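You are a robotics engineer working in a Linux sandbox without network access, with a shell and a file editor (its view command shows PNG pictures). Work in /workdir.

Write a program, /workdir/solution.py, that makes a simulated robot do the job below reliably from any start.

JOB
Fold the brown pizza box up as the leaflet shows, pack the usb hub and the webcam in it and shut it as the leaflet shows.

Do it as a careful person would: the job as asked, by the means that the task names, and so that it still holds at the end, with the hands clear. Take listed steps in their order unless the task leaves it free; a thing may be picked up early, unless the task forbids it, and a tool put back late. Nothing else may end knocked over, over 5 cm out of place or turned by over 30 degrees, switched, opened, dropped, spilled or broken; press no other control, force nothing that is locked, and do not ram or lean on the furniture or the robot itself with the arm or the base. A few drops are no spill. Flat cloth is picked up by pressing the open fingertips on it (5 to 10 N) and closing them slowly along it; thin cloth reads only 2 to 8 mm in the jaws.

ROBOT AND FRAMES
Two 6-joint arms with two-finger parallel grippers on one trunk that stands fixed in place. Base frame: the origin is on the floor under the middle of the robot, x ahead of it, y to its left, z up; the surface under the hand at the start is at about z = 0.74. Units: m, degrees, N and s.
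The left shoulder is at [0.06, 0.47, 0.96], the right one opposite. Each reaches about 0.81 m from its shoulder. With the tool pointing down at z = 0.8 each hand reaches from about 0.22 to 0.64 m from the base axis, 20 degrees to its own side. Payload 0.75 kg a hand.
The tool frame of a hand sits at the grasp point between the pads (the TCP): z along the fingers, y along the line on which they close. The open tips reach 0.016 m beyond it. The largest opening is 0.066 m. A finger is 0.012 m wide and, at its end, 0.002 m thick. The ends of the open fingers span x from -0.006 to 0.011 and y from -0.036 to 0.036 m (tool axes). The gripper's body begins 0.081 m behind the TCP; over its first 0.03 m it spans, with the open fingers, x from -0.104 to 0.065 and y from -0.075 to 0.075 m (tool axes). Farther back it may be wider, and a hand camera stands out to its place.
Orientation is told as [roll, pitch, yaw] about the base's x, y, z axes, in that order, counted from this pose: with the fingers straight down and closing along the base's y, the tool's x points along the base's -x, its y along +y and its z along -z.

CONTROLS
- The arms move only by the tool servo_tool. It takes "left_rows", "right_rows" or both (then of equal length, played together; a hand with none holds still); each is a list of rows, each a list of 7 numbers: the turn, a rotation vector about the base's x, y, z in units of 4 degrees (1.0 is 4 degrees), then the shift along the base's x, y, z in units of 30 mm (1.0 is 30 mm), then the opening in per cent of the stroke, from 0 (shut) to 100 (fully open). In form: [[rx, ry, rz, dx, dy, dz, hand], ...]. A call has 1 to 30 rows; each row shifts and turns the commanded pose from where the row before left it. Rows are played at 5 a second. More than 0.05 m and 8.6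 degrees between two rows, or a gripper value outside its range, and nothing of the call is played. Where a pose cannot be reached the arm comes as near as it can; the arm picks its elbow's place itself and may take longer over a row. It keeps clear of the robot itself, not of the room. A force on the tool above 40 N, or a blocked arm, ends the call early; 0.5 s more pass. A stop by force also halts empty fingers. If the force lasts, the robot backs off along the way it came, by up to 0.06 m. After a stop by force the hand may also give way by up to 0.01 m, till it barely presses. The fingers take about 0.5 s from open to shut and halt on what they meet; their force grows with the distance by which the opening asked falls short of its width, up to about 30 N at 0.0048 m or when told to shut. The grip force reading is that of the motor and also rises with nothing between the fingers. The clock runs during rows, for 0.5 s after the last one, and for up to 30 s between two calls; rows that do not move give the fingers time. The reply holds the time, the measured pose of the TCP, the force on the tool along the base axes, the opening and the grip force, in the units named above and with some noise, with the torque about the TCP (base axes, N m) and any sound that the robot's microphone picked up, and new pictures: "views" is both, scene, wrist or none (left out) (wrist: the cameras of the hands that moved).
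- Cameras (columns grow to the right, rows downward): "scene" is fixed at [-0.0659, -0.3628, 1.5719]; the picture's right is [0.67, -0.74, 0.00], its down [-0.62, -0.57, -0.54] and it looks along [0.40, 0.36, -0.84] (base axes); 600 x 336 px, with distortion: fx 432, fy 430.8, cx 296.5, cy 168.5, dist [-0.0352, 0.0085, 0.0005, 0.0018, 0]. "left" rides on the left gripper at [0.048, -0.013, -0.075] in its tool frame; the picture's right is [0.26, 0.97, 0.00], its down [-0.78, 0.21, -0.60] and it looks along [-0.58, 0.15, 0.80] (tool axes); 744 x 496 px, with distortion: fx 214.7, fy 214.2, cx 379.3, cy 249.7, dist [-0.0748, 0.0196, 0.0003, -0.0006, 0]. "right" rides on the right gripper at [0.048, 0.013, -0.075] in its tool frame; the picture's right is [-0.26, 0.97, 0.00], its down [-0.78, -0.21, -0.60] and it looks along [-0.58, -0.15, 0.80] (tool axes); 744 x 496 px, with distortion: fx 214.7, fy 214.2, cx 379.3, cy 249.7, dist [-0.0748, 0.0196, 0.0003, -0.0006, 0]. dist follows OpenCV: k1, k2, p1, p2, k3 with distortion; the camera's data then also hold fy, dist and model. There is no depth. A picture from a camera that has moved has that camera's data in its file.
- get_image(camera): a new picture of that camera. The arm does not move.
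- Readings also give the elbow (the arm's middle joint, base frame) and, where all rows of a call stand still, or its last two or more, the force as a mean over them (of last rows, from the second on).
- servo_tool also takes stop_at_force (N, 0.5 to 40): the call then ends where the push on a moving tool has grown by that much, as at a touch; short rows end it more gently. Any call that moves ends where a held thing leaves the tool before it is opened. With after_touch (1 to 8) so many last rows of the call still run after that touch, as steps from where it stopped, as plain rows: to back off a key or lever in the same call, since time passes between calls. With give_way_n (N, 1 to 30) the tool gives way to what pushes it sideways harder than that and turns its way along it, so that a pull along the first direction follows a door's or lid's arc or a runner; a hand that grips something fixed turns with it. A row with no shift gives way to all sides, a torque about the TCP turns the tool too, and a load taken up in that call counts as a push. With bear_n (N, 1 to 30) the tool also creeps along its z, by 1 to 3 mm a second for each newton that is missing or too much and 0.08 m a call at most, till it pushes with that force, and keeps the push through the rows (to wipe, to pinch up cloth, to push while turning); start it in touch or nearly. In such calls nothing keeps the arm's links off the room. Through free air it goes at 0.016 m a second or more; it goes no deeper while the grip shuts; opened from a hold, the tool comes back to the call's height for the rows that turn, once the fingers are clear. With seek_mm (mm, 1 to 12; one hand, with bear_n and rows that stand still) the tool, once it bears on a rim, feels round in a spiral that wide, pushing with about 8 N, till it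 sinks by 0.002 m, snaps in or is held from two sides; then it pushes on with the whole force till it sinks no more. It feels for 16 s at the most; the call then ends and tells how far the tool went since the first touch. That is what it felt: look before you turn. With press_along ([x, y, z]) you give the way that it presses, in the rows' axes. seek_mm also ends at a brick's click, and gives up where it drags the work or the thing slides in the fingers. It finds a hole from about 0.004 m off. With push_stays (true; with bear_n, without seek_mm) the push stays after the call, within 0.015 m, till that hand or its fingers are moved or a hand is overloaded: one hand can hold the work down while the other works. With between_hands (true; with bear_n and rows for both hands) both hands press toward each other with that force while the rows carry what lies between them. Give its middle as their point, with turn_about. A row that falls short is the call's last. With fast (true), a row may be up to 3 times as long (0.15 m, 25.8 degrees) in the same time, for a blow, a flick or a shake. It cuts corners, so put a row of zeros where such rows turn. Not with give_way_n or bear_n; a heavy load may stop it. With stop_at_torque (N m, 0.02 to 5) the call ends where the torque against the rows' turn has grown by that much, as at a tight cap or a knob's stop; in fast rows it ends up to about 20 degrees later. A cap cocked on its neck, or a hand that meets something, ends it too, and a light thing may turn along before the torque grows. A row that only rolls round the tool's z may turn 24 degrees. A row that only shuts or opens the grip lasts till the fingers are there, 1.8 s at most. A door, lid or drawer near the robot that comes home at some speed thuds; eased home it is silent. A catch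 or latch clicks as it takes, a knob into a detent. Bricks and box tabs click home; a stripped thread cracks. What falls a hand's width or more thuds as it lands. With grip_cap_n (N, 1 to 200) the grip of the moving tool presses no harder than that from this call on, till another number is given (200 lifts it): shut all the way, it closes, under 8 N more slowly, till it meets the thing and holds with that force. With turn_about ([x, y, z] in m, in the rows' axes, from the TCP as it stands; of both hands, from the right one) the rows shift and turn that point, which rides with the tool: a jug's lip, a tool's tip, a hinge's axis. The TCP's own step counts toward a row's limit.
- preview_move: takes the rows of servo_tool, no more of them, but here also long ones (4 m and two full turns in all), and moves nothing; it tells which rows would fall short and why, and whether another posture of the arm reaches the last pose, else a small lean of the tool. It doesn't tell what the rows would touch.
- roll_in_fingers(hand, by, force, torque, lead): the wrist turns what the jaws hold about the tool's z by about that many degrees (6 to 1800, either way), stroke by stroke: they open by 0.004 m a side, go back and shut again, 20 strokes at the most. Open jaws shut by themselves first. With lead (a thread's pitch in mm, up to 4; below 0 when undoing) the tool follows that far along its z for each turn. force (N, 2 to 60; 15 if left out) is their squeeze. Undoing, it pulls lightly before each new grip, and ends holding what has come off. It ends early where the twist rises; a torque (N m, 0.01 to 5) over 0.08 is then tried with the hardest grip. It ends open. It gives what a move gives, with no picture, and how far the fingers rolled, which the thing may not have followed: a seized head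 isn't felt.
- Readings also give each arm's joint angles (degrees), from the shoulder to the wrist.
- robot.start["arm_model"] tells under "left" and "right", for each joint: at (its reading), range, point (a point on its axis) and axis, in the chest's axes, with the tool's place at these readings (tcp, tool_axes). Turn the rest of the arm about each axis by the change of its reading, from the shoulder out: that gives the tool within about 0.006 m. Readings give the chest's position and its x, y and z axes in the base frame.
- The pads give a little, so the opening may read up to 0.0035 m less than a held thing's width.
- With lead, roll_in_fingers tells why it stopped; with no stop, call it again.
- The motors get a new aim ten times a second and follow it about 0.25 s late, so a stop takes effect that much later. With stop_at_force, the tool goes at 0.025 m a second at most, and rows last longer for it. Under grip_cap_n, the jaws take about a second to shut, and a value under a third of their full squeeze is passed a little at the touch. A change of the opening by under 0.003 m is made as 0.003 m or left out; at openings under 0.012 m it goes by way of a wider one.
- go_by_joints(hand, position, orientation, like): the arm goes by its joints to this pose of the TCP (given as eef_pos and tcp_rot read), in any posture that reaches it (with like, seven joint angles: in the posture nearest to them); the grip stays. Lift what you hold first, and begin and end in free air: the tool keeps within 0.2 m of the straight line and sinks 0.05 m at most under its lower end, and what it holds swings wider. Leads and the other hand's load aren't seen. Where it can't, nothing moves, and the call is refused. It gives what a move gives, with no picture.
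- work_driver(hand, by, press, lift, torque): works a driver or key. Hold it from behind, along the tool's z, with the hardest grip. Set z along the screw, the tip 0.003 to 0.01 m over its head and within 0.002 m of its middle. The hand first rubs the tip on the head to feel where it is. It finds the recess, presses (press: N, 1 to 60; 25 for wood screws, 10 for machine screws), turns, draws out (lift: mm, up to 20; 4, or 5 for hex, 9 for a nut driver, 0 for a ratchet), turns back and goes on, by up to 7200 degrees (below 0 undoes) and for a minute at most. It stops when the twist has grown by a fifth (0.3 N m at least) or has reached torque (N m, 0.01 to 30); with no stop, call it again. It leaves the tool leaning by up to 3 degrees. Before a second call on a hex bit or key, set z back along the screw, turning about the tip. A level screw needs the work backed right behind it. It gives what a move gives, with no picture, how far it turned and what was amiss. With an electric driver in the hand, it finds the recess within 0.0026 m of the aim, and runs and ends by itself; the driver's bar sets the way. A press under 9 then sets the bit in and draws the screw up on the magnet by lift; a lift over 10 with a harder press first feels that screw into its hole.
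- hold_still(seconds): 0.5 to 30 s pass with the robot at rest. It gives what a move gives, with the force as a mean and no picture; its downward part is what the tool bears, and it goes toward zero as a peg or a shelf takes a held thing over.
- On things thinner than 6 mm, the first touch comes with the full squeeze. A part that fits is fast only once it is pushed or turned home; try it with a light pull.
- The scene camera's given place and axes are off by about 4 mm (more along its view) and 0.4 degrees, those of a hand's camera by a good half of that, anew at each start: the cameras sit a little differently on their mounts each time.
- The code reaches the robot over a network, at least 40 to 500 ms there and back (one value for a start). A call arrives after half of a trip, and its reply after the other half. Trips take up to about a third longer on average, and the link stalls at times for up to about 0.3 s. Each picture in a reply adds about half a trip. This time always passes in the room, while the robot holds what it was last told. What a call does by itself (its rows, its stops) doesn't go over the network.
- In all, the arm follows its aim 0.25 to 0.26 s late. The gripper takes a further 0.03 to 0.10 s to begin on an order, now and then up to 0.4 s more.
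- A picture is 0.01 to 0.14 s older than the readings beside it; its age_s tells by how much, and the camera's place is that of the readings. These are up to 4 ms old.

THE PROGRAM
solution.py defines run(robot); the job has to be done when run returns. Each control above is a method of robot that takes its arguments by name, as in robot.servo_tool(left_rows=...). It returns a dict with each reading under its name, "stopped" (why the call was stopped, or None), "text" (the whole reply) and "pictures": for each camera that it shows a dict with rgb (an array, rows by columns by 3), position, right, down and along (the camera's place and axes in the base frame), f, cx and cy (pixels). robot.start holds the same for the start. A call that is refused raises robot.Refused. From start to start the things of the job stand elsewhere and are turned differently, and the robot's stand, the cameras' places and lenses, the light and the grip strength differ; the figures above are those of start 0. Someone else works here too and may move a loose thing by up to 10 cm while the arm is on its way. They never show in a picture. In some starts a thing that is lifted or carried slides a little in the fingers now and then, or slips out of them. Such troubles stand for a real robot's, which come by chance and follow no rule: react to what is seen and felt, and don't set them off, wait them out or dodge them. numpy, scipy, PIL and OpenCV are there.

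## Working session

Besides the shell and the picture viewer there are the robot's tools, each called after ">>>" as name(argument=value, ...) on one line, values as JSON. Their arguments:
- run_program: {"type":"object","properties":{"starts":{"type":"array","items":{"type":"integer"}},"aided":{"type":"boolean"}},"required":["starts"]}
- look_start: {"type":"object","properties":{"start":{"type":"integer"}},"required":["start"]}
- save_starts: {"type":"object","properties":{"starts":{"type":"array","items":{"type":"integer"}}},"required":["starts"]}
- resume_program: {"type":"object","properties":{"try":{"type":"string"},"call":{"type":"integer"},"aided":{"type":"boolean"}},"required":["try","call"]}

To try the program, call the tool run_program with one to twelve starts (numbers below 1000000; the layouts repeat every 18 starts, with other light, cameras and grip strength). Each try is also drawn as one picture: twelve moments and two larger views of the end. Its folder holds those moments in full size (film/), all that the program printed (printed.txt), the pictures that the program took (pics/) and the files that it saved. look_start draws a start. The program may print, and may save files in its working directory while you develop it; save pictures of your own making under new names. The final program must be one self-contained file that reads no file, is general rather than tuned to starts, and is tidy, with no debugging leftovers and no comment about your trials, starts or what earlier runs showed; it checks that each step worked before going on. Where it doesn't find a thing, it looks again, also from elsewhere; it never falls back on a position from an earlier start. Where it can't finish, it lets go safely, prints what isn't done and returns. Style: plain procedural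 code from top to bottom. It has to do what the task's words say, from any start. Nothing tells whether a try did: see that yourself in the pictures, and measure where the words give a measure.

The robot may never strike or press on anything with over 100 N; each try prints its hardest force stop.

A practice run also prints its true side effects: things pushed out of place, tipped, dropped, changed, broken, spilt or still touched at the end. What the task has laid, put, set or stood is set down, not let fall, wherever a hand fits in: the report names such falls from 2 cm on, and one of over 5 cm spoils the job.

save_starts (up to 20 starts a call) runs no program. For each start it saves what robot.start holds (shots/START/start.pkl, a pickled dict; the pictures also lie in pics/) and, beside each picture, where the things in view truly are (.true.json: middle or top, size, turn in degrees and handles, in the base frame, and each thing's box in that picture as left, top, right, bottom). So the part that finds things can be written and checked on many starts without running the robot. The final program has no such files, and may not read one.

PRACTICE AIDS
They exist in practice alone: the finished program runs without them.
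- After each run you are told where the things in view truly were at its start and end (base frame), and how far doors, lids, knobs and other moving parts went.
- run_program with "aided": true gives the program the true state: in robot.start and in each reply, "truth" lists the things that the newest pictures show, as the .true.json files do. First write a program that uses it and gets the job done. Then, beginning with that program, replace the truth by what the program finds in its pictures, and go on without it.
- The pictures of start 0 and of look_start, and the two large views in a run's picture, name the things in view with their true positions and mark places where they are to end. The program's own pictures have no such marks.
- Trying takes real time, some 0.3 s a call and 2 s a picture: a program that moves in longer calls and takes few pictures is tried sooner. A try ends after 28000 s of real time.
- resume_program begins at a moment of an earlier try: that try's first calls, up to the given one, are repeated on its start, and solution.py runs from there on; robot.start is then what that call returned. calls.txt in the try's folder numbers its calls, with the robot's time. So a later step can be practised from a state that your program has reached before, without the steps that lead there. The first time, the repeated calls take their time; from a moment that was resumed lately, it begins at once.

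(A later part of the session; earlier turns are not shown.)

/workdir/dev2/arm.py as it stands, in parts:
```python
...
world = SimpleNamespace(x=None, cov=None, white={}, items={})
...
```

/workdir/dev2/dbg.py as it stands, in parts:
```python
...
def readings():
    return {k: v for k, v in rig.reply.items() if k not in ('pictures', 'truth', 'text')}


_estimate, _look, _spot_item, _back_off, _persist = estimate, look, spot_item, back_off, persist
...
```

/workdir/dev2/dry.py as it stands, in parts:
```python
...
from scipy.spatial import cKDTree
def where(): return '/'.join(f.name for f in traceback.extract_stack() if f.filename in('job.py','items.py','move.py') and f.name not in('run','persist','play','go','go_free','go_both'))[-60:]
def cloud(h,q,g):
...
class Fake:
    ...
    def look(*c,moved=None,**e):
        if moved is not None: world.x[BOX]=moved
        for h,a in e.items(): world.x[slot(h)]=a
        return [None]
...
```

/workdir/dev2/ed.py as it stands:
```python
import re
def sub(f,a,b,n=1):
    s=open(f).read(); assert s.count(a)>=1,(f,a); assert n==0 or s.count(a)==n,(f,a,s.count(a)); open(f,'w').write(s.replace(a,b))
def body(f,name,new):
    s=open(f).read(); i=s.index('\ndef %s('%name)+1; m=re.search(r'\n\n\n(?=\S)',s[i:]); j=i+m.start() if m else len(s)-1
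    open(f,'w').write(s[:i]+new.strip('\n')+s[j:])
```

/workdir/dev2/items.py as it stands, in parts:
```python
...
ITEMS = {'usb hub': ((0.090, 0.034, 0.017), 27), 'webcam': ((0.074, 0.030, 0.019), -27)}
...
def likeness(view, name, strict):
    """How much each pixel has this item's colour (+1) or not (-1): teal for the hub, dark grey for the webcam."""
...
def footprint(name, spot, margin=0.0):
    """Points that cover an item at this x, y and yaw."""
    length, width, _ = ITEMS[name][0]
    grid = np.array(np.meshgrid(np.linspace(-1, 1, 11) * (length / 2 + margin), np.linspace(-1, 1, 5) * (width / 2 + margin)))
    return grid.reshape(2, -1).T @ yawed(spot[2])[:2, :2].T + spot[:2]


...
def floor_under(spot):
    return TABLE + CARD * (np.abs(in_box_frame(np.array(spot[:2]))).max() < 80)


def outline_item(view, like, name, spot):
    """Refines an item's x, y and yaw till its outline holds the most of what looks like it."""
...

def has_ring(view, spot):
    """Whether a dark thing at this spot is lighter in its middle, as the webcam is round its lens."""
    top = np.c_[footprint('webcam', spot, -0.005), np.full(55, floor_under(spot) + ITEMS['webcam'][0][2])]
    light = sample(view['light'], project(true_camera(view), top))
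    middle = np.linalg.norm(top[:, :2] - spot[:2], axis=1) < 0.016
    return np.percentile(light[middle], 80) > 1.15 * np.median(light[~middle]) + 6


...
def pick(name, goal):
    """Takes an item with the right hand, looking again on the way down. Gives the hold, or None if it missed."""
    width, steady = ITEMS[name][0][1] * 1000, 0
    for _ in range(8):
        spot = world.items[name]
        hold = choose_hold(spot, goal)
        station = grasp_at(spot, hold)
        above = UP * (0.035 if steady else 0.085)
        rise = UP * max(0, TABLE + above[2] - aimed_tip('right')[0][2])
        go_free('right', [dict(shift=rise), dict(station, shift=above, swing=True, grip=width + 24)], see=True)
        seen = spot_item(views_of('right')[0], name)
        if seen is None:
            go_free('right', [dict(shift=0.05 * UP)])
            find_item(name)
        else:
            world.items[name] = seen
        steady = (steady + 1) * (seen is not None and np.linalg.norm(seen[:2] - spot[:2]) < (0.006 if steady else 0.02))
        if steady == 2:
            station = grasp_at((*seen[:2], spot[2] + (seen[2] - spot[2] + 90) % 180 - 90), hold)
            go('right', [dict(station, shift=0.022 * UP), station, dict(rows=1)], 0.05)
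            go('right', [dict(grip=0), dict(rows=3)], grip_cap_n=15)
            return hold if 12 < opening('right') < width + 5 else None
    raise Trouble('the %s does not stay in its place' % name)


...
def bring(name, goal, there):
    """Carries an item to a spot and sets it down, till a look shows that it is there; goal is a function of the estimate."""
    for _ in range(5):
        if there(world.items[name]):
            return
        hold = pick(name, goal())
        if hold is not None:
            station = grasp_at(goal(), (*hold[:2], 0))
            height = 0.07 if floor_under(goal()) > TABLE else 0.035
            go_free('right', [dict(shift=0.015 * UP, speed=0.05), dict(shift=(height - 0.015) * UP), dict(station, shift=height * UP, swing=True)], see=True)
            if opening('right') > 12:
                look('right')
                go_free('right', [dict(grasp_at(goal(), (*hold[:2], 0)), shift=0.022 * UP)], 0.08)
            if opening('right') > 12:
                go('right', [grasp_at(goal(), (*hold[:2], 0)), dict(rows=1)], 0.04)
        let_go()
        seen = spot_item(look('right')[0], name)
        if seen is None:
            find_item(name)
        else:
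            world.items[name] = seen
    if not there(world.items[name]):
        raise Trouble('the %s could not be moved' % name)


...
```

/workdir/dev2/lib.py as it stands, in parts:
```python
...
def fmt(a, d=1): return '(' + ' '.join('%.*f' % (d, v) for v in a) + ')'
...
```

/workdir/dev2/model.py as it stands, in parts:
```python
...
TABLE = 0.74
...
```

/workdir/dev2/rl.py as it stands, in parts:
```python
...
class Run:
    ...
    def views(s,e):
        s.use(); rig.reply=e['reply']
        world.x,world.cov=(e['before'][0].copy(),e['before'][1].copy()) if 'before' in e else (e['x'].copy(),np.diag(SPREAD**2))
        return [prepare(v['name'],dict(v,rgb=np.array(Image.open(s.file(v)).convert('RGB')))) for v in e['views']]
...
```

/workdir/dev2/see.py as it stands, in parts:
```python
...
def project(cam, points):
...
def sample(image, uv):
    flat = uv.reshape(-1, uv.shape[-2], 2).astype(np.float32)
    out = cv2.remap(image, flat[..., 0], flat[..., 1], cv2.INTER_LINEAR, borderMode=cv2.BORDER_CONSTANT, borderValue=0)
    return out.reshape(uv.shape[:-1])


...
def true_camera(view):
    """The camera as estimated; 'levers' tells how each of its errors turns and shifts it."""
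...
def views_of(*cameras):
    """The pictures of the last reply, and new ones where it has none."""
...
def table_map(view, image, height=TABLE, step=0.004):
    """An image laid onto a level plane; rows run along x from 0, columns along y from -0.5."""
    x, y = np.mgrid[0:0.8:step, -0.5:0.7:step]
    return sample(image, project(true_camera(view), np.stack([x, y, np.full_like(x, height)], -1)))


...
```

```bash
cd /workdir/dev2; cat see.py; sed -n '/^def front_station/,/^def seat_tabs/p' job.py
```

```text
# ---------------------------------------------------------------- pictures


def project(cam, points):
    d = np.asarray(points, float) - cam['position']
    z = d @ cam['along']
    x, y = d @ cam['right'] / np.maximum(z, 1e-4), d @ cam['down'] / np.maximum(z, 1e-4)
    k1, k2, p1, p2, k3 = cam['dist']
    r2 = np.minimum(x * x + y * y, 9)
    s = 1 + r2 * (k1 + r2 * (k2 + r2 * k3))
    u = x * s + 2 * p1 * x * y + p2 * (r2 + 2 * x * x)
    v = y * s + 2 * p2 * x * y + p1 * (r2 + 2 * y * y)
    uv = np.stack([cam['f'] * u + cam['cx'], cam['fy'] * v + cam['cy']], -1)
    return np.where(((z < 0.005) | (r2 >= 9))[..., None], -1e4, uv)


def rays_of(cam, uv):
    K = np.array([[cam['f'], 0, cam['cx']], [0, cam['fy'], cam['cy']], [0, 0, 1.0]])
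    xy = cv2.undistortPointsIter(np.asarray(uv, float).reshape(-1, 1, 2), K, np.asarray(cam['dist'], float), None, None,
                                 (cv2.TERM_CRITERIA_COUNT, 12, 0)).reshape(-1, 2)
    return xy[:, :1] * cam['right'] + xy[:, 1:] * cam['down'] + cam['along']


def sample(image, uv):
    flat = uv.reshape(-1, uv.shape[-2], 2).astype(np.float32)
    out = cv2.remap(image, flat[..., 0], flat[..., 1], cv2.INTER_LINEAR, borderMode=cv2.BORDER_CONSTANT, borderValue=0)
    return out.reshape(uv.shape[:-1])


def pixel_grid(cam, step):
    rows, columns = cam['rgb'].shape[:2]
    return np.mgrid[2:columns:step, 2:rows:step].reshape(2, -1).T


def on_plane(cam, uv, height):
    """Where the rays through these pixels come down to a height."""
    rays = rays_of(cam, uv)
    return cam['position'] + rays * ((height - cam['position'][2]) / np.minimum(rays[:, 2:], -1e-3))


def table_colour(cam):
    """The colour of the bright parts of the table before the robot."""
    uv = pixel_grid(cam, 5)
    spot = on_plane(cam, uv, TABLE)
    near = (spot[:, 0] > 0.15) & (spot[:, 0] < 0.65) & (np.abs(spot[:, 1] - 0.1) < 0.5)
    colour = cv2.blur(cam['rgb'], (5, 5))[uv[:, 1], uv[:, 0]][near | (near.sum() < 500)].astype(float) + 1
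    return np.median(colour[colour[:, 2] >= np.percentile(colour[:, 2], 85)], 0)


def true_camera(view):
    """The camera as estimated; 'levers' tells how each of its errors turns and shifts it."""
    e = world.x[ERRORS[view['name']]]
    if view['name'] == 'scene':
        place, axes = view['position'] + e[3:], from_rotvec(e[:3]) @ np.array([view['right'], view['down'], view['along']]).T
        levers = np.eye(6)
    else:
        p, R, J = true_tool(view['name'], view['q'])
        place, axes = p + R @ (view['mount'][:, 0] + e[15:18]), R @ from_rotvec(e[12:15]) @ view['mount'][:, 1:]
        eye, none, shoulder = np.eye(3), np.zeros((3, 3)), rig.arms[view['name']].points[1]
        levers = np.block([[J[3:], eye, none, R, none, eye, none],
                           [J[:3] + np.cross(J[3:].T, place - p).T, np.cross(eye, place - shoulder).T, eye, none, R,
                            np.cross(eye, place - p).T, eye]])
    return dict(view, position=place, right=axes[:, 0], down=axes[:, 1], along=axes[:, 2], levers=levers)


def robot_mask(view):
    """The pixels of a picture that the robot's own hands, arms and platform may cover."""
    cam, (rows, columns) = true_camera(view), view['light'].shape
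    platform = (on_plane(cam, pixel_grid(cam, 4), PLATFORM[1])[:, 0] < PLATFORM[0]) & (cam['position'][2] > PLATFORM[1])
    mask = cv2.resize(platform.reshape(-1, len(range(2, rows, 4))).T.astype(np.uint8), (columns, rows))
    cube = np.array(block(-0.04, 0.04, -0.04, 0.04, -0.04, 0.04))
    for hand in HANDS:
        q = read_joints(hand)
        (p, R, _), joints = true_tool(hand, q), forward(hand, q)[3]
        parts = [p + part @ R.T for part in hand_parts(opening(hand))]
        links = [np.r_[joints[a] + cube, joints[b] + cube] for a, b in ((1, 2), (2, 4))]
        for part in parts[:6] if hand == view['name'] else parts + links:
            uv = project(cam, np.concatenate([part + t * (part[:, None] - part) for t in (0.0, 0.15, 0.3, 0.5)]).reshape(-1, 3))
            if np.sum(uv[:, 0] > -1e4) > 2:
                cv2.fillConvexPoly(mask, cv2.convexHull(uv[uv[:, 0] > -1e4].astype(np.int32)), 1)
    return cv2.dilate(mask, np.ones((7, 7))) > 0


def cardness(tint, light):
    """+1 on card, -1 on bright grey, 0 where it is too dark to tell."""
    return np.clip((tint / (light + 2) - 0.2) / 0.12, -1, 1) * np.clip((light - 30) / 14, 0, 1)


def prepare(name, cam):
    """A camera's picture with maps of how light and how brown each pixel is, and of what the robot leaves open."""
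    rgb = cv2.GaussianBlur(cam['rgb'].astype(np.float32), (0, 0), 0.8) * (190 / world.white[name]).astype(np.float32)
    view = dict(cam, name=name, balanced=rgb, tint=rgb[..., 0] - rgb[..., 2], light=rgb.mean(2))
    if name in HANDS:
        p, R = read_pose(name)
        view['q'] = read_joints(name)
        view['mount'] = R.T @ np.array([cam['position'] - p, cam['right'], cam['down'], cam['along']]).T
    card = cardness(view['tint'], view['light'])
    view['open'] = (~robot_mask(view) | (card > 0.9)).astype(np.float32)
    view['card'] = card * view['open']
    return view


def views_of(*cameras):
    """The pictures of the last reply, and new ones where it has none."""
    pictures = dict(rig.reply.get('pictures') or {})
    for name in cameras:
        if name not in pictures:
            pictures.update(rig.robot.get_image(camera=name)['pictures'])
    rig.reply = dict(rig.reply, pictures=pictures)
    return [prepare(name, pictures[name]) for name in cameras]


FINGER_OUTLINE = np.array([(-12.57, 2.87, -19), (-0.79, -0.23, 15.52), (9.0, 0.2, 16.56), (16.27, 15.09, -19)]) / 1000


def seat_camera(view):
    """Finds how a hand's camera sits on its mount from the outline of the open fingers in its picture."""
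    shares = (np.linspace(0.05, 0.9, 12), np.linspace(0.25, 0.75, 5), np.linspace(0.1, 0.95, 12))
    half_gap = opening(view['name']) / 2000
    half = np.array([(a + (b - a) * t + (0, half_gap, 0), (b - a) / np.linalg.norm(b - a))
                     for a, b, ts in zip(FINGER_OUTLINE, FINGER_OUTLINE[1:], shares) for t in ts])
    points, along = np.r_[half, half * (1, -1, 1)].transpose(1, 0, 2)
    middles = np.sign(points) * (0, half_gap + 0.003, 0) + (0.004, 0, 0)
    spread, e = HAND_SPREAD[12:18], np.zeros(6)

    def pixels(e, points):
        right, down, ahead = (from_rotvec(e[:3]) @ view['mount'][:, 1:]).T
        return project(dict(view, position=view['mount'][:, 0] + e[3:], right=right, down=down, along=ahead), points)
    for reach in (14, 10, 6, 4, 3, 3):
        uv = pixels(e, points)
        normal = (pixels(e, points + 0.001 * along) - uv)[:, ::-1] * (1, -1)
        normal *= (np.sign(np.sum((uv - pixels(e, middles)) * normal, 1)) / np.linalg.norm(normal, axis=1))[:, None]
        offsets = np.arange(-reach, reach + 0.1, 0.25)
        light = sample(view['light'], uv[:, None] + normal[:, None] * offsets[:, None])
        rise = light[:, 4:] - light[:, :-4]
        J = np.stack([np.sum((pixels(e + 1e-5 * k, points) - uv) * normal, 1) / 1e-5 for k in np.eye(6)], 1)
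        miss = offsets[2:-2][rise.argmax(1)]
        offset, sure = miss + J @ e, np.clip((rise.max(1) - 4) / 8, 0, 1)
        for scale in (reach, reach / 2, max(reach / 4, 0.7)):
            weight = sure / (1 + (miss / scale) ** 2) ** 2
            cov = np.linalg.inv(np.diag(spread ** -2.0) + J.T @ (J * weight[:, None]))
            e = cov @ (J.T @ (weight * offset))
            miss = offset - J @ e
    if np.sum(sure * (np.abs(miss) < 1)) > 0.4 * len(points):
        index = np.arange(12, 18) + ERRORS[view['name']].start
        doubt(index, 0, e)
        world.cov[np.ix_(index, index)] = cov


# ---------------------------------------------------------------- fitting the box's model to pictures

KIND_WEIGHT = np.array([1.0, 0.5, 0.3])
LOST = 0.4


def visible_edges(cam, frames):
    """The model's edge points that this camera sees: panel, place, pixel, outward normal, kind and pixels per mm.

    Kind 0 stands against something else than card, 1 against card, and 2 is a crease that is nearly flat."""
    Rs, ps = frames
    R, eye = Rs[EDGE_PANEL], cam['position']
    mid = ps[EDGE_PANEL] + np.einsum('nij,nj->ni', R[:, :, :2], EDGE_PLACE)
    along = np.einsum('nij,nj->ni', R[:, :, :2], EDGE_ALONG)
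    face = R[:, :, 2] * np.sign(np.einsum('ni,ni->n', R[:, :, 2], eye - mid))[:, None]
    out = np.cross(along, R[:, :, 2])
    crease = EDGE_ACROSS >= 0
    shows_cut = (np.einsum('ni,ni->n', out, eye - mid) > 0) & ~crease
    point = mid + face * np.where(shows_cut, -CARD / 2, CARD / 2)[:, None]
    uv = project(cam, point)
    tangent = project(cam, point + 0.001 * along) - uv
    size = np.linalg.norm(tangent, axis=1)
    normal = np.c_[tangent[:, 1], -tangent[:, 0]] / np.maximum(size, 1e-6)[:, None]
    normal *= np.sign(np.einsum('ni,ni->n', normal, project(cam, point + 0.001 * out) - uv) + 1e-12)[:, None]
    clear = sample(cam['open'], uv[:, None] + normal[:, None] * np.array([-4, 4])[:, None]).min(1) > 0.9
    index = np.flatnonzero(clear & (size > 0.15) & (size < 20))
    if len(index) == 0:
        return index, point[index], uv[index], normal[index], index, size[index]
    first, reach = cast(frames, eye, mid[index] - 0.0015 * out[index] - eye)
    shown = (first == EDGE_PANEL[index]) | ((1 - reach) * np.linalg.norm(mid[index] - eye, axis=1) < 0.0025)
    beyond, _ = cast(frames, eye, rays_of(cam, uv[index] + 3 * normal[index]))
    bend = np.einsum('ni,ni->n', R[index, :, 2], Rs[EDGE_ACROSS[index], :, 2])
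    kind = np.where(beyond < 0, 0, np.where(crease[index] & (bend > 0.95), 2, 1))
    twice = crease[index] & (beyond == EDGE_ACROSS[index]) & (EDGE_ACROSS[index] > EDGE_PANEL[index])
    keep = shown & ~twice
    index = index[keep]
    return EDGE_PANEL[index], point[index], uv[index], normal[index], kind[keep], size[index]


def edge_strength(view, uv, normal, kind, reach):
    """How much the picture looks like each edge, at each whole pixel along its normal."""
    offsets = np.arange(-reach - 4, reach + 5)
    tangent = np.c_[-normal[:, 1], normal[:, 0]]
    spots = uv[:, None, None] + normal[:, None, None] * offsets[:, None] + tangent[:, None, None] * np.array([-2, 0, 2])[:, None, None]
    tint, light, clear = (sample(view[name], spots).mean(1) for name in ('tint', 'light', 'open'))

    def near(a, shift):
        return a[:, 4 + shift:5 + shift + 2 * reach]
    card = cardness(tint, light) * (clear > 0.9)
    inner, outer = (near(card, -3) + near(card, -4)) / 2, np.minimum.reduce([near(card, k) for k in (2, 3, 4)])
    against_table = (near(tint, -1) - near(tint, 1)) / (0.2 * near(light, -3) + 4) * np.clip(inner * 2, 0, 1) * np.clip(-outer * 2, 0, 1)
    both = np.clip(2 * np.minimum(near(card, -3), near(card, 3)), 0, 1)
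    against_card = np.abs(near(light, -1) - near(light, 1)) / (0.1 * near(light, 0) + 3) * both
    line = (np.minimum(near(light, -4), near(light, 4)) - near(light, 0)) / (0.08 * near(light, 0) + 2) * both
    return np.choose(kind[:, None], [against_table, against_card, line])


def match_edges(cam, frames, reach):
    """The visible edge points, with how far along its normal the picture has each of them, and how surely.

    Points that fall on each other, as those of a panel seen edge-on do, share their weight."""
    panel, point, uv, normal, kind, size = visible_edges(cam, frames)
    across, along = (way @ uv.T - np.sum(way * uv, 1)[:, None] for way in (normal, normal[:, ::-1] * (1, -1)))
    weight = KIND_WEIGHT[kind] / np.sum((np.abs(across) < 3) & (np.abs(along) < 2.5 * size), 1)
    offset = sure = np.zeros(0)
    if len(panel):
        strength = edge_strength(cam, uv, normal, kind, reach + 1)
        offsets = np.arange(-reach, reach + 1)
        peaks = (strength[:, 1:-1] >= strength[:, :-2]) & (strength[:, 1:-1] >= strength[:, 2:])
        best = (np.minimum(strength[:, 1:-1], 1) * peaks * (1 - 0.5 * np.abs(offsets) / reach)).argmax(1)
        rows = np.arange(len(best))
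        a, b, c = strength[rows, best], strength[rows, best + 1], strength[rows, best + 2]
        offset = offsets[best] + np.clip(0.5 * (a - c) / np.minimum(a - 2 * b + c, -1e-6), -0.5, 0.5)
        sure = np.clip((b - 0.25) / 0.4, 0, 1) * peaks[rows, best]
    return SimpleNamespace(panel=panel, point=point, uv=uv, normal=normal, kind=kind, weight=weight, offset=offset, sure=sure)


def edge_slopes(cam, frames, edges):
    """How each edge point moves along its normal with each entry of the estimate."""
    Rs, ps = frames
    axes = np.array([R @ (*PANELS[hinge][2], 0) for hinge, R in zip(HINGES, Rs[1:])])
    pivots = np.array([p + R @ (*PANELS[hinge][1], 0) / 1000 for hinge, R, p in zip(HINGES, Rs[1:], ps[1:])])
    point = edges.point
    pull = np.stack([np.einsum('ni,ni->n', project(cam, point + 1e-4 * e) - edges.uv, edges.normal) / 1e-4 for e in np.eye(3)], 1)
    J = np.zeros((len(point), len(world.x)))
    J[:, :2] = pull[:, :2]
    J[:, 2] = np.radians(np.cross(point - (*world.x[:2], 0), pull)[:, 2])
    J[:, FOLDS] = np.radians(np.einsum('nhi,hi->nh', np.cross(point[:, None] - pivots, pull[:, None]), axes)) * CARRIES[edges.panel]
    J[:, ERRORS[cam['name']]] = -np.c_[np.cross(point - cam['position'], pull), pull] @ cam['levers']
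    return J


def fit(views, reaches, guess=None, without=()):
    """Moves the estimate till the model's edges, but for those on some hinges, lie on the pictures'. Gives its covariance."""
    prior, used = world.x.copy(), ~CARRIES[:, [HINGES.index(hinge) for hinge in without]].any(1)
    world.x = world.x if guess is None else guess
    for reach in reaches:
        frames, blocks = frames_now(), []
        for cam in map(true_camera, views):
            edges = match_edges(cam, frames, reach)
            trust = edges.weight * np.array([1, reach <= 8, reach <= 4])[edges.kind] * used[edges.panel]
            blocks.append((edge_slopes(cam, frames, edges), edges.offset, edges.sure * trust))
        J, miss, sure = (np.concatenate(b) for b in zip(*blocks))
        offset = miss + J @ (world.x - prior)
        for scale in (reach, reach / 2, reach / 4, max(reach / 6, 0.8)):
            weight = sure / (1 + (miss / scale) ** 2) ** 2 / (1 + reach / 3) ** 2
            cov = np.linalg.solve(np.eye(len(prior)) + world.cov @ (J.T @ (J * weight[:, None])), world.cov)
            change = cov @ (J.T @ (weight * offset))
            miss = offset - J @ change
        world.x = prior + change
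    return (cov + cov.T) / 2


def coloured_rays(cam, step=8):
    """Rays through the pixels that are clearly card or clearly not, and what each counts when the model covers it."""
    uv = pixel_grid(cam, step)
    card = cam['card'][uv[:, 1], uv[:, 0]]
    return rays_of(cam, uv[np.abs(card) > 0.3]), card[np.abs(card) > 0.3] * step ** 2 / 90


def scan(views, expected):
    """Tries these folds together and one by one, from flat to beyond what is expected, and keeps what the pictures show."""
    cams = [true_camera(view) for view in views]
    rays = [coloured_rays(cam) for cam in cams]
    hoped = np.array(list(expected.values()), float)

    def score(angles):
        frames = frames_now(**dict(zip(expected, angles)))
        if np.min(frames[1][EDGE_PANEL, 2] + np.einsum('ni,ni->n', frames[0][EDGE_PANEL, 2, :2], EDGE_PLACE)) < TABLE - 0.004:
            return -np.inf
        total = -np.sum(np.minimum(((angles - hoped) / 6) ** 2, 6 + np.abs(angles - hoped) / 15))
        for cam, (ray, worth) in zip(cams, rays):
            edges = match_edges(cam, frames, 4)
            total += worth @ (cast(frames, cam['position'], ray)[0] >= 0)
            total += edges.weight @ (edges.sure * (1 - np.abs(edges.offset) / 8) - 0.3)
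        return total
    best = max([hoped * t for t in (np.arange(1.2, -0.01, -0.05) if len(hoped) > 1 else [1])], key=score)
    for unit, hinge in list(zip(np.eye(len(hoped)), expected)) * min(len(hoped), 2):
        lowest = -75 if 'ear' in hinge and expected[hinge] < 20 else -9
        highest = min(expected[hinge] + 15 + 2.5 * math.sqrt(world.cov[slot(hinge), slot(hinge)]), 112)
        best = max([best] + [best + unit * (a - best @ unit) for a in np.arange(highest, lowest, -3)], key=score)
        if PANELS[hinge][0] in expected and 'ear' not in hinge:
            trade = 1.25 * unit - np.eye(len(hoped))[list(expected).index(PANELS[hinge][0])]
            best = max([best + a * trade for a in range(-21, 22, 3)], key=score)
    doubt([slot(hinge) for hinge in expected], 3, best)


def table_map(view, image, height=TABLE, step=0.004):
    """An image laid onto a level plane; rows run along x from 0, columns along y from -0.5."""
    x, y = np.mgrid[0:0.8:step, -0.5:0.7:step]
    return sample(image, project(true_camera(view), np.stack([x, y, np.full_like(x, height)], -1)))


def find_box(views, yaws):
    """Slides and turns the box's outline over the brown on the table; gives the share that fits, and x, y and yaw."""
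    step, half, found = 0.004, 95, []
    maps = [cv2.copyMakeBorder(table_map(view, view['card']), half, half, half, half, cv2.BORDER_CONSTANT, value=0) for view in views]
    for yaw in yaws:
        frames, score = panel_frames((*world.x[:2], yaw), dict(zip(HINGES, world.x[FOLDS]))), 0
        for view, seen in zip(views, maps):
            eye, inside = true_camera(view)['position'], np.zeros((2 * half + 1, 2 * half + 1), np.float32)
            for name, R, p in zip(NAMES, *frames):
                corners = p + np.array(PANELS[name][3]) / 1000 @ R[:, :2].T - eye
                shadow = eye + corners * (eye[2] - TABLE) / np.maximum(-corners[:, 2:], 0.02)
                cv2.fillPoly(inside, [np.round((shadow[:, 1::-1] - world.x[1::-1]) / step + half).astype(np.int32)], 1)
            shape = 2 * inside - cv2.dilate(inside, np.ones((9, 9)))
            score = score + cv2.matchTemplate(seen, shape, cv2.TM_CCORR) / np.abs(shape).sum()
        i, j = np.unravel_index(score.argmax(), score.shape)
        found.append((score[i, j], (i * step, j * step - 0.5, yaw)))
    return max(found)


def agreement(views):
    """The share of the model's outline that the pictures bear out, and how many of its points they show."""
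    edges = [match_edges(true_camera(view), frames_now(), 3) for view in views]
    agrees = np.concatenate([(e.sure * (np.abs(e.offset) < 2.5))[e.kind == 0] for e in edges])
    return agrees.sum() / max(len(agrees), 1), len(agrees)


def estimate(views, moved=None, searched=False, **expected):
    """Updates the estimate from pictures, given where the box and some folds are expected."""
    loosen(BOX, (0.002, 0.002, 1))
    loosen(FOLDS, np.where(np.abs(world.x[FOLDS]) > 2, 1.0, 0.1))
    if moved is not None:
        doubt(BOX, (0.008, 0.008, 4), moved)
    for view in views:
        if view['name'] in HANDS:
            doubt(np.arange(18, 24) + ERRORS[view['name']].start, HAND_SPREAD[18:], 0)
    world.x[[slot(hinge) for hinge in expected]] = list(expected.values())
    prior, guess = world.x.copy(), None
    if searched:
        guess = prior.copy()
        guess[BOX] = find_box(views, prior[2] + np.arange(-45, 46, 3))[1]
    if expected:
        fit(views, (16, 10, 6, 4), guess, without=expected)
        scan(views, expected)
        prior[[slot(hinge) for hinge in expected]] = [fold(hinge) for hinge in expected]
        guess, world.x = world.x, prior
    world.cov = fit(views, (10, 6, 4, 3, 3) if expected else (16, 10, 6, 4, 3, 3), guess)
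    return agreement(views)


def look(*cameras, moved=None, **expected):
    """Measures the box, and searches for it where it is not at its place. Gives the views."""
    views, before = views_of(*cameras), (world.x.copy(), world.cov.copy())
    share, count = estimate(views, moved, **expected)
    if share > LOST or count < 25:
        return views
    views = views_of(*{*cameras, 'scene'})
    world.x, world.cov = before[0].copy(), before[1].copy()
    stayed = estimate(views, moved, **expected)[0], world.x, world.cov
    world.x, world.cov = before
    doubt(BOX, (0.1, 0.1, 30), moved)
    if estimate(views, searched=True, **expected)[0] < stayed[0] + 0.1:
        world.x, world.cov = stayed[1:]
    return views
def front_station(point, lean, gap, finger, **more):
    """The right hand with its near (-1) or far (+1) fingertip at a point (Y, Z) before the front wall."""
    return pose(-4, *point, (0, -lean), (1, 0), (0, finger), gap, **more)


def raise_front():
    """Slips the near fingertip under the inner wall, and lifts it and the front wall on the ramp of its pad."""
    ramp, edge = heading(125), on_inner_wall(fold('front'), curl(), 48.7)
    slack = min((edge[1] - 2.5) / ramp[1], 20)
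    start = front_station(edge - slack * ramp - (10, 0), 30, 46, -1)
    settle('right', start, box_way(0, -0.006, 0.002))
    path = [front_station(on_inner_wall(f, curl() + 0.3 * f, 48.7) - slack * ramp + (2, 0), 30, 46, -1) for f in range(0, 81, 8)]
    go('right', [start] + path + [dict(rows=3)], 0.05)
    go_free('right', path[:4:-1] + [dict(shift=box_way(0, -0.025)), dict(back=0.03)], 0.08, see=True)
    look('right', front=40, top=4, inner=10)


def roll_station(curled):
    """The far fingertip on the inner wall, and from a curl of 60 degrees on the near one behind the front wall."""
    point, lean = on_inner_wall(89, curled, 42), np.interp(curled, (60, 100, 150), (35, 24, 0))
    gap = min(STROKE, (point[0] - np.interp(curled, (50, 85, 130), (-98, -88, -85))) / math.cos(math.radians(lean)))
    return front_station(point, lean, gap, 1, force=(0, 0, -4 * max(0, heading(curled)[1])))


def seat_tabs():
```

```bash
cd /workdir/dev2; cat dbg.py; cat /tmp/v1.py; cat /tmp/t8.py; cat /tmp/t11.py
```

```text
# ================================================================ development only
import pickle, zlib, base64, traceback, time, sys
DBG = SimpleNamespace(n=0, looks=0, truth={}, last={}, log=[], start=None, depth=0, post=None, step=0, stale=set(), cpu=0)
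PARTS = {'front wall': 'front', 'wall top': 'top', 'inner wall': 'inner', 'back wall': 'back', 'lid': 'lid', 'lid flap': 'flap',
         'right side': 'side+', 'left side': 'side-', 'right front ear': 'fear+', 'left front ear': 'fear-',
         'right back ear': 'bear+', 'left back ear': 'bear-', 'right lid wing': 'wing+', 'left lid wing': 'wing-'}


def fmt(a, d=1):
    return '(' + ' '.join('%.*f' % (d, v) for v in a) + ')'


def in_box(p):
    return yawed(world.x[2]).T @ (p - at(0, 0, 0)) * 1000


def true_state(reply):
    out, t = {}, reply.get('truth') or []
    for thing in (t['things'] if isinstance(t, dict) else t):
        n = thing['name'][16:]
        if thing['name'].startswith('brown pizza box') and n in PARTS: out[PARTS[n]] = thing['now']
        if thing['name'] in ITEMS: out[thing['name']] = (*thing['centre'], thing['yaw'], thing.get('tilt', 0))
        if thing['name'] == 'brown pizza box': out['box'] = (*thing['centre'], thing['yaw'], thing['tilt'])
    return out


def where():
    return '/'.join(f.name for f in traceback.extract_stack() if f.name in globals() and f.name not in ('run', 'persist', 'where', 'play', 'go', 'go_free', 'estimate', 'look', 'job', 'approach', 'hover', 'spot_item', 'go_both', 'main'))[-46:]


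class Counted:
    def __init__(self, robot):
        self.robot, self.start, self.Refused = robot, robot.start, robot.Refused
        DBG.truth = true_state(robot.start)

    def __getattr__(self, name):
        def call(**kw):
            try:
                r = getattr(self.robot, name)(**kw)
            except self.Refused as e:
                print('!! refused', str(e)[:200]); raise
            DBG.n += 1
            if name != 'get_image': DBG.truth = {}
            if r.get('pictures'): DBG.truth = dict(DBG.truth, **true_state(r))
            if name != 'get_image':
                DBG.log.append(dict(kind='move', call=DBG.n, where=where(), reply={k: v for k, v in r.items() if k not in ('pictures', 'truth')}, x=world.x.copy(),
                                    hands={h: dict(aim=rig.aim[h], force=rig.force[h], grip=rig.grip[h]) for h in HANDS if h + '_rows' in kw}))
                if r.get('stopped') and 'left the tool' not in r['stopped']: pass
                for l in r['text'].split('\n'):
                    if 'heard' in l and ('thud' in l or VERBOSE): print('   #%d' % DBG.n, l[:100])
            return r
        return call


def slim(views):
    return [dict({k: w for k, w in v.items() if k not in ('rgb', 'balanced', 'tint', 'light', 'open', 'card', 'q', 'mount')}, crc=zlib.crc32(np.ascontiguousarray(v['rgb']).tobytes())) for v in views]


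def readings():
    return {k: v for k, v in rig.reply.items() if k not in ('pictures', 'truth', 'text')}


_estimate, _look, _spot_item, _back_off, _persist = estimate, look, spot_item, back_off, persist


def estimate(views, moved=None, searched=False, **expected):
    before, t0 = (world.x.copy(), world.cov.copy()), time.process_time()
    result = _estimate(views, moved, searched, **expected)
    DBG.looks += 1; DBG.cpu += time.process_time() - t0
    DBG.log.append(dict(kind='look', call=DBG.n, n=DBG.looks, where=where(), before=before, x=world.x.copy(), truth=DBG.truth, views=slim(views), reply=readings(),
                        args=dict(moved=moved, searched=searched, **expected), result=result))
    if result[0] <= LOST and result[1] >= 25 or searched and DBG.step: print(' ? #%d L%d %s %s share %.2f/%d%s' % (DBG.n, DBG.looks, where()[-16:], ''.join(v['name'][0] for v in views), *result, ' searched' * searched))
    return result


def look(*cameras, moved=None, **expected):
    views = _look(*cameras, moved=moved, **expected)
    t, notes = DBG.truth, []
    for h in HINGES:
        if h in t and h in expected and abs(t[h] - fold(h)) > (5 if h != 'top' else 9) or h in t and abs(t[h] - fold(h)) > 12:
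            if abs(DBG.last.get(h, 0) - (t[h] - fold(h))) > 8 and not ('ear' in h and t[h] < 0): notes.append('%s %.0f T%.0f%s' % (h, fold(h), t[h], '' if h in expected else '~'))
            DBG.last[h] = t[h] - fold(h)
            if GUARD and abs(t[h] - fold(h)) > GUARD: doubt(slot(h), 1.5, t[h])
        elif h in t: DBG.last[h] = 0
    if 'box' in t and (np.hypot(*(world.x[:2] - t['box'][:2])) > 0.012 or abs(world.x[2] - t['box'][3]) > 3 or t['box'][4] > 2):
        notes.append('box %s TRUE %s' % (fmt(world.x[:3] * (1000, 1000, 1), 0), fmt(np.array(t['box']) * (1000, 1000, 1000, 1, 1), 0)))
        if GUARD and np.hypot(*(world.x[:2] - t['box'][:2])) > 0.02: doubt(BOX, (0.003, 0.003, 1), (*t['box'][:2], t['box'][3]))
    if notes: print(' ! #%d L%d %s %s' % (DBG.n, DBG.looks, where().split('/')[-1], '; '.join(notes)))
    if VERBOSE and expected: print('   #%d L%d %s %s' % (DBG.n, DBG.looks, where()[-20:], ' '.join('%s %.0f/%.0f' % (h, fold(h), t.get(h, np.nan)) for h in expected)))
    return views


def spot_item(view, name):
    spot, t = _spot_item(view, name), DBG.truth.get(name)
    DBG.log.append(dict(kind='item', call=DBG.n, where=where(), name=name, x=world.x.copy(), truth=DBG.truth, views=slim([view]), reply=readings(), spot=spot))
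    if t and spot is not None and (np.hypot(*(spot[:2] - t[:2])) > 0.014 or abs((spot[2] - t[3] + 90) % 180 - 90) > 6 or t[4] > 3) or VERBOSE > 1:
        print(' ! #%d %s %s %s TRUE %s' % (DBG.n, name, view['name'], None if spot is None else fmt(spot * (1000, 1000, 1), 0), t and fmt(np.array(t) * (1000, 1000, 1000, 1, 1), 0)))
    return spot


def back_off():
    print('!! #%d TROUBLE' % DBG.n, str(sys.exc_info()[1])[:100], '@', '/'.join(f.name for f in traceback.extract_tb(sys.exc_info()[2]))[-70:])
    if STOP_AT_TROUBLE: raise SystemExit
    _back_off()


def checkpoint(name):
    state = dict(dbg={k: getattr(DBG, k) for k in ('n', 'looks', 'start', 'step')}, world=vars(world),
                 rig={k: v for k, v in vars(rig).items() if k not in ('robot', 'reply', 'arms')}, reply=readings())
    pickle.dump(state, open('cp_%s.pkl' % name, 'wb'))


def persist(step, hinges):
    DBG.step = [s[1] for s in STEPS].index(step)
    checkpoint(DBG.step); n, k = DBG.n, len(DBG.log)
    if DBG.step > LAST_STEP: raise SystemExit
    _persist(step, hinges)
    seen = {}
    for e in DBG.log[k:]:
        if e['kind'] == 'look': seen.update(e['truth'])
    pries = sum(1 for e in DBG.log[k:] if e['kind'] == 'look' and e['where'].endswith('start_fold') and not e['args']['searched'])
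    print('%d %s #%d-%d %s%s' % (DBG.step, step.__name__[:9], n, DBG.n, ' '.join('%s %.0f/%.0f' % (h, fold(h), seen.get(h, np.nan)) for h in hinges), ' pries %d' % pries if pries else ''))


job = run


def run(robot):
    try:
        if BLOB:
            state = pickle.loads(base64.b64decode(BLOB))
            vars(DBG).update(state['dbg']); vars(world).update(state['world']); vars(rig).update(state['rig'])
            rig.arms = {h: read_chain(DBG.start, h) for h in HANDS}
            rig.robot, rig.reply = Counted(robot), dict(state['reply'], **{k: v for k, v in robot.start.items() if k != 'pictures'})
            for _, step, hinges in STEPS[DBG.step:]: persist(step, hinges)
        else:
            DBG.start = {k: robot.start[k] for k in ('arm_model', 'chest position', 'chest axes')}
            job(Counted(robot))
    except SystemExit:
        pass
    except Exception:
        print(traceback.format_exc()[-900:])
    print('cpu %.0f of %.0f' % (DBG.cpu, time.process_time()))
    pickle.dump(dict(start=DBG.start, log=DBG.log, white=world.white), open('log.pkl', 'wb'))


GUARD, VERBOSE, STOP_AT_TROUBLE, LAST_STEP = 8, 0, False, 99
import sys; sys.path.insert(0,'/workdir/dev2')
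from rl import *
ims=[]
for name,c in (('072_start33',161),('072_start35',216)):
    R=Run(name); e=[e for e in R.log if e['kind']=='item' and e['call']==c][0]; v=R.views(e)[0]
    im=np.ascontiguousarray(v['rgb'][...,::-1]); ims.append(im)
    like=likeness(v,'usb hub',0); ims.append(np.dstack([(like*127+128).astype(np.uint8)]*3))
    for strict in (0,.5,1):
        like=likeness(v,'usb hub',strict); step=.002
        flat=(table_map(v,like,TABLE+.6*.017,step)>.2).astype(np.uint8); flat=cv2.morphologyEx(cv2.morphologyEx(flat,cv2.MORPH_CLOSE,np.ones((5,5))),cv2.MORPH_OPEN,np.ones((3,3)))
        print(name,strict,[(np.round(cv2.minAreaRect(p)[1])*2,cv2.contourArea(p)*4) for p in cv2.findContours(flat,cv2.RETR_LIST,cv2.CHAIN_APPROX_NONE)[0] if cv2.contourArea(p)>100][:4])
show(ims,w=500)
import sys; sys.path.insert(0,'/workdir/dev2')
from rl import *
rows={}
for name in sys.argv[1:]:
    R=Run(name); L=[e for e in R.log if e['kind']=='move']
    for i,e in enumerate(L):
        if not e['where'].endswith('pry') or i+1>=len(L): continue
        h=list(e['hands'])[0]; world.x=e['x']
        if not (L[i+1]['where'].endswith('pry') and L[i+1]['hands'][h]['force'][2]==0 and L[i+1]['hands'][h]['grip']>60 and e['hands'][h]['force'][2]<-5): continue
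        rig.reply=e['reply']; p=yawed(world.x[2]).T@(tip_now(h)[0]-at(0,0,0))*1000
        hinge='inner' if h=='right' else 'flap' if p[1]>200 else 'side+' if p[0]>0 else 'side-'
        place,way,width,_=CREASES[hinge]; w=box_way(*way); o=[]
        for k in (3,2,1):
            rig.reply=L[i-k]['reply']; a,b=fingertip(h,-w),fingertip(h,w); c=at(*place,0)
            o+=[(a-c)@w*1000,(b-c)@w*1000-width]
        o+=[(a-c)[2]*1000,(b-c)[2]*1000,rig.reply[h+'_contact_force'][2]]
        rows.setdefault((hinge,e['reply'][h+'_gripper_force']>2.5),[]).append(o)
for k in sorted(rows):
    A=np.array(rows[k]); print(k[0],'held' if k[1] else 'FAIL',len(A),fmt(A.mean(0)),'sd',fmt(A.std(0)))
    if not k[1]: print('    ',' '.join(fmt(r[[2,3,4,5,7]],0) for r in A)[:330])
import sys; sys.path.insert(0,'/workdir/dev2')
from rl import *
for name in sys.argv[1:]:
    R=Run(name); o=name[4:]+':'; t={}
    for e in R.log:
        if e['kind']=='look': t.update(e['truth'])
        if e['kind']=='move' and 'tuck_back' in e['where'] and e['where'].endswith('tuck_ear') and e['hands'] and e['hands']['left']['grip']<1:
            rig.reply=e['reply']; world.x=e['x']; o+=' tip%s'%fmt(yawed(world.x[2]).T@(tip_now('left')[0]-at(0,0,0))*1000,0)
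        if e['kind']=='look' and 'tuck_back' in e['where'] and any(k.startswith('side') for k in e['args']):
            h=[k for k in e['args'] if 'bear' in k][0]; o+=' %s %.0f/%.0f'%(h,e['x'][slot(h)],t[h])
        if e['kind']=='move' and 'raise_lid' not in e['where'] and 'id/start' not in e['where'] and 'lift_lid' not in e['where']: continue
        if e['kind']=='move' and e['where'].endswith('pry') and e['hands']['left']['grip']<45 and e['hands']['left']['force'][2]<-5 and abs(tip_at('left',e['hands']['left']['aim'])[1][2,2])<.95: o+=' p%.0f'%e['reply']['left_gripper_force']
        if e['kind']=='look' and 'look_at_lid' in e['where'] and 'lift_lid' in e['where']:
            o+=' [%s]'%' '.join('%.0f/%.0f'%(e['x'][slot(h)],e['truth'].get(h,np.nan)) for h in('back','lid','flap'))
    print(o[:420])
```

```bash
cd /workdir/dev2; cp -r /workdir/dev2 /workdir/bak_dev2_c; python3 - <<'EOF'
from ed import *
body('items.py','patches','''
def patches(view, like, name, bridge):
    """The patches with an item's colour that have about its size, with gaps bridged: how badly each fits, and its x, y and yaw."""
    step, (length, width, height) = 0.002, ITEMS[name][0]
    flat = (table_map(view, like, TABLE + 0.6 * height, step) > 0.2).astype(np.uint8)
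    flat = cv2.morphologyEx(cv2.morphologyEx(flat, cv2.MORPH_CLOSE, np.ones((bridge, bridge))), cv2.MORPH_OPEN, np.ones((3, 3)))
    for patch in cv2.findContours(flat, cv2.RETR_LIST, cv2.CHAIN_APPROX_NONE)[0]:
        corners = cv2.boxPoints(cv2.minAreaRect(patch))[:, ::-1] * step - (0, 0.5)
        short, long = sorted(np.diff(corners[:3], axis=0), key=np.linalg.norm)
        size = np.array([np.linalg.norm(long) / length, np.linalg.norm(short) / width])
        x, y = corners.mean(0)
        filled = cv2.contourArea(patch) * step ** 2 / max(size.prod() * length * width, 1e-9)
        if 0.8 < size[0] < 1.4 and 0.7 < size[1] < 1.8 and filled > 0.65 and 0.16 < x < 0.72 and abs(y) < 0.42:
            yield np.abs(size - 1.05).sum() - 2 * filled, np.array([x, y, math.degrees(math.atan2(long[1], long[0]))])
''')
body('items.py','has_ring','''
def on_top(view, image, name, spot):
    """An image's values on the top of an item, and how far each of them is from its middle."""
    points = footprint(name, spot, -0.005)
    uv = project(true_camera(view), np.c_[points, np.full(len(points), floor_under(spot) + ITEMS[name][0][2])])
    return sample(image, uv), np.linalg.norm(points - spot[:2], axis=1)


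def has_ring(view, spot):
    """Whether a dark thing at this spot is lighter in its middle, as the webcam is round its lens."""
    light, distance = on_top(view, view['light'], 'webcam', spot)
    return np.percentile(light[distance < 0.016], 80) > 1.15 * np.median(light[distance >= 0.016]) + 6
''')
body('items.py','spot_item','''
def spot_item(view, name, near=None):
    """Where a picture shows an item, as x, y and yaw, or None. Where it is expected, a glare may hide a good part of it."""
    maps = [likeness(view, name, strict) for strict in (0, 0.5, 1)]
    found = [(misfit + bridge, spot, like) for like in maps for bridge in (5, 15) for misfit, spot in patches(view, like, name, bridge)]
    for _, spot, like in sorted(found, key=lambda patch: patch[0]) + [(0, near, maps[0])] * (near is not None):
        spot = outline_item(view, like, name, spot)
        if np.mean(on_top(view, like, name, spot)[0] > 0) > 0.5 and (name == 'usb hub' or has_ring(view, spot)):
            return spot
    return None
''')
sub('items.py',"seen = spot_item(views_of('right')[0], name)","seen = spot_item(views_of('right')[0], name, spot)")
sub('dbg.py',"def spot_item(view, name):\n    spot, t = _spot_item(view, name),","def spot_item(view, name, near=None):\n    spot, t = _spot_item(view, name, near),")
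sub('dbg.py',"reply=readings(), spot=spot))","reply=readings(), spot=spot, near=near))")
EOF
grep -n "spot_item" dry.py; sed -n 1,60p rl.py; ls /workdir/runs | tail -30; df -h /workdir | tail -1
```

```text
60:             spot_item=lambda v,n:items[n].copy(),let_go=let_go,bring=bring,back_off=back_off,free_spot=free_spot,print=lambda*a:0,STIFFNESS=STIFFNESS*1e6,FRICTION=FRICTION*0)
"""run-log access: from rl import *; R=Run('066_start3'); R.views(entry) restores the state and gives the views"""
import sys; sys.path.insert(0,'/workdir/dev2')
import lib; from lib import *
import zlib
from PIL import Image
class Run:
    def __init__(s,name):
        s.dir=sorted(glob.glob(f'/workdir/runs/{name}*'))[0]; d=pickle.load(open(s.dir+'/log.pkl','rb')); s.log=d['log']; s.d=d; s.crc=None; s.use()
    def use(s):
        rig.arms={h:read_chain(s.d['start'],h) for h in HANDS}; world.white=s.d['white']
    def file(s,v):
        if s.crc is None:
            c=s.dir+'/crc.pkl'
            if not os.path.exists(c): pickle.dump({zlib.crc32(np.ascontiguousarray(np.array(Image.open(f).convert('RGB'))).tobytes()):f for f in glob.glob(s.dir+'/pics/*.png')},open(c,'wb'))
            s.crc=pickle.load(open(c,'rb'))
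        return s.crc[v['crc']]
    def views(s,e):
        s.use(); rig.reply=e['reply']
        world.x,world.cov=(e['before'][0].copy(),e['before'][1].copy()) if 'before' in e else (e['x'].copy(),np.diag(SPREAD**2))
        return [prepare(v['name'],dict(v,rgb=np.array(Image.open(s.file(v)).convert('RGB')))) for v in e['views']]
    def look(s,n): return next(e for e in s.log if e['kind']=='look' and e['n']==n)
    def moves(s,a,b):
        s.use()
        for e in s.log:
            if not a<=e['call']<=b: continue
            if e['kind']=='move':
                rig.reply=e['reply']; world.x=e['x']; o='#%d %s %.0f'%(e['call'],e['where'][-20:],e['reply']['clock'])
                for h,v in e['hands'].items():
                    t,R=tip_now(h); ta,Ra=tip_at(h,v['aim']); B=yawed(world.x[2]).T
                    o+=' %s tip%s off%s rot%s F%s/%s w%.1f'%(h[0],fmt(B@(t-at(0,0,0))*1000,0),fmt(B@(t-ta)*1000,0),fmt(np.degrees(B@rotvec(R@Ra.T)),1),fmt(B@e['reply'][h+'_contact_force'],0),fmt(B@v['force'],0),opening(h))
                print(o,*[l[:40] for l in e['reply']['text'].split('\n') if 'heard' in l],(e['reply']['stopped'] or '')[:60])
            elif e['kind']=='look':
                t=e['truth']; print('   L%d %s %.2f/%d box%s%s'%(e['n'],''.join(v['name'][0] for v in e['views']),*e['result'],fmt(e['x'][:3]*(1000,1000,1),0),fmt(np.array(t['box'])[[0,1,3,4]]*(1000,1000,1,1),0) if 'box' in t else ''),
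                    ' '.join('%s %.0f/%.0f'%(h,e['x'][slot(h)],t.get(h,np.nan)) for h in HINGES if h in e['args'] or abs(t.get(h,np.nan)-e['x'][slot(h)])>5))
            else:
                t=e['truth'].get(e['name']); print('   item',e['name'],e['views'][0]['name'],None if e['spot'] is None else fmt(e['spot']*(1000,1000,1),0),t and fmt(np.array(t)*(1000,1000,1000,1,1),0),s.file(e['views'][0])[-13:])
def draw(view,colour=(0,255,0)):
    im=np.ascontiguousarray(view['rgb'][...,::-1]).copy(); im=np.clip(im*(190/world.white[view['name']][::-1]),0,255).astype(np.uint8)
    im[view['open']<.5]=im[view['open']<.5]//2+np.array([40,0,0],np.uint8)
    e=match_edges(true_camera(view),frames_now(),3)
    for uv,k,s in zip(e.uv,e.kind,e.sure): cv2.circle(im,tuple(int(round(a)) for a in uv),2 if k==0 else 1,(0,255,0) if s>.5 else (0,0,255),-1)
    return im
def show(ims,cols=2,w=640):
    ims=[cv2.resize(i,(w,w*2//3),interpolation=cv2.INTER_AREA) for i in ims]; ims+=[ims[0]*0]*(-len(ims)%cols)
    cv2.imwrite('/workdir/my/a.png',np.vstack([np.hstack(ims[i:i+cols]) for i in range(0,len(ims),cols)]))
if __name__=='__main__':
    R=Run(sys.argv[1])
    if sys.argv[2]=='L':
        ims=[]
        for n in sys.argv[3:]:
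            e=R.look(int(n)); vs=R.views(e); world.x=e['x']; ims+=[draw(v) for v in vs]
        show(ims)
    else: R.moves(int(sys.argv[2]),int(sys.argv[3]))
065_start12
066_start0
066_start3
066_start9
067_start3
067_start5
067_start7
067_start9
068_start5
069_start14
069_start2
069_start5
069_start6
069_start7
069_start9
070_start10
070_start11
070_start13
070_start17
070_start2
070_start9
071_start11
071_start13
071_start2
072_start19
072_start22
072_start26
072_start28
072_start33
072_start35
/dev/vda        252G  4.3G   77G   6% /
```

```bash
cd /workdir/dev2; python3 - <<'EOF'
from ed import *
sub('items.py',"seen = spot_item(look('right')[0], name)","seen = spot_item(look('right')[0], name, world.items[name] if hold is None else goal())")
sub('dry.py',"spot_item=lambda v,n:","spot_item=lambda v,n,near=None:")
EOF
cat lib.py | head -20
cat > /tmp/v2.py <<'EOF'
import sys; sys.path.insert(0,'/workdir/dev2')
from rl import *
import time
rng=np.random.default_rng(0); st={}
for name in sys.argv[1:]:
    try: R=Run(name)
    except Exception as ex: print(name,ex); continue
    for e in R.log:
        if e['kind']!='item': continue
        t=e['truth'].get(e['name'])
        if not t: continue
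        v=R.views(e)[0]; T=np.array([t[0],t[1],t[3]])
        def cls(s):
            if s is None: return 'none'
            return 'ok' if np.hypot(*(s[:2]-T[:2]))<.016 and abs((s[2]-T[2]+90)%180-90)<8 else 'BAD'
        a=spot_item(v,e['name']); old=cls(e['spot']); new=cls(a); k=(e['name'],v['name'],e['where'].split('/')[-1],old,new)
        if new!='ok':
            b=spot_item(v,e['name'],T+rng.normal(0,1,3)*(.005,.005,4)); k+=(cls(b),)
            if new=='BAD' or cls(b)=='BAD' or old=='ok': print(name,e['call'],k,a if a is None else fmt(a*(1000,1000,1),0),b if b is None else fmt(b*(1000,1000,1),0),fmt(T*(1000,1000,1),0))
        st[k]=st.get(k,0)+1
for k in sorted(st): print(k,st[k])
EOF
timeout 560 python3 /tmp/v2.py 072_start33 072_start35 072_start19 072_start22 072_start26 072_start28 071_start11 071_start13 071_start2 070_start10 070_start17 070_start9
```

```text
import os
_d = os.path.dirname(os.path.abspath(__file__))
for _f in os.environ.get('PARTS', 'model arm see move items job').split():
    if os.path.exists(os.path.join(_d, _f + '.py')): exec(compile(open(os.path.join(_d, _f + '.py')).read(), _f + '.py', 'exec'))
import json, glob, pickle, time, sys
np.set_printoptions(suppress=True, linewidth=200, precision=2)
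def fmt(a, d=1): return '(' + ' '.join('%.*f' % (d, v) for v in a) + ')'
def truth(s):
    seen = {}
    for f in glob.glob(f'/workdir/shots/{s}/pics/*.true.json'):
        for t in json.load(open(f))['things']: seen[t['name']] = t
    return seen
('usb hub', 'right', 'bring', 'ok', 'ok') 10
('usb hub', 'right', 'find_item', 'none', 'none', 'none') 1
('usb hub', 'right', 'find_item', 'none', 'none', 'ok') 1
('usb hub', 'right', 'find_item', 'ok', 'ok') 63
('usb hub', 'right', 'pick', 'none', 'none', 'ok') 1
('usb hub', 'right', 'pick', 'none', 'ok') 36
('usb hub', 'right', 'pick', 'ok', 'ok') 39
('usb hub', 'scene', 'find_item', 'none', 'none', 'none') 1
('usb hub', 'scene', 'find_item', 'ok', 'ok') 1
('webcam', 'right', 'bring', 'ok', 'ok') 15
('webcam', 'right', 'find_item', 'none', 'none', 'none') 1
('webcam', 'right', 'find_item', 'ok', 'ok') 17
('webcam', 'right', 'pick', 'ok', 'ok') 30
('webcam', 'scene', 'find_item', 'ok', 'ok') 1
```

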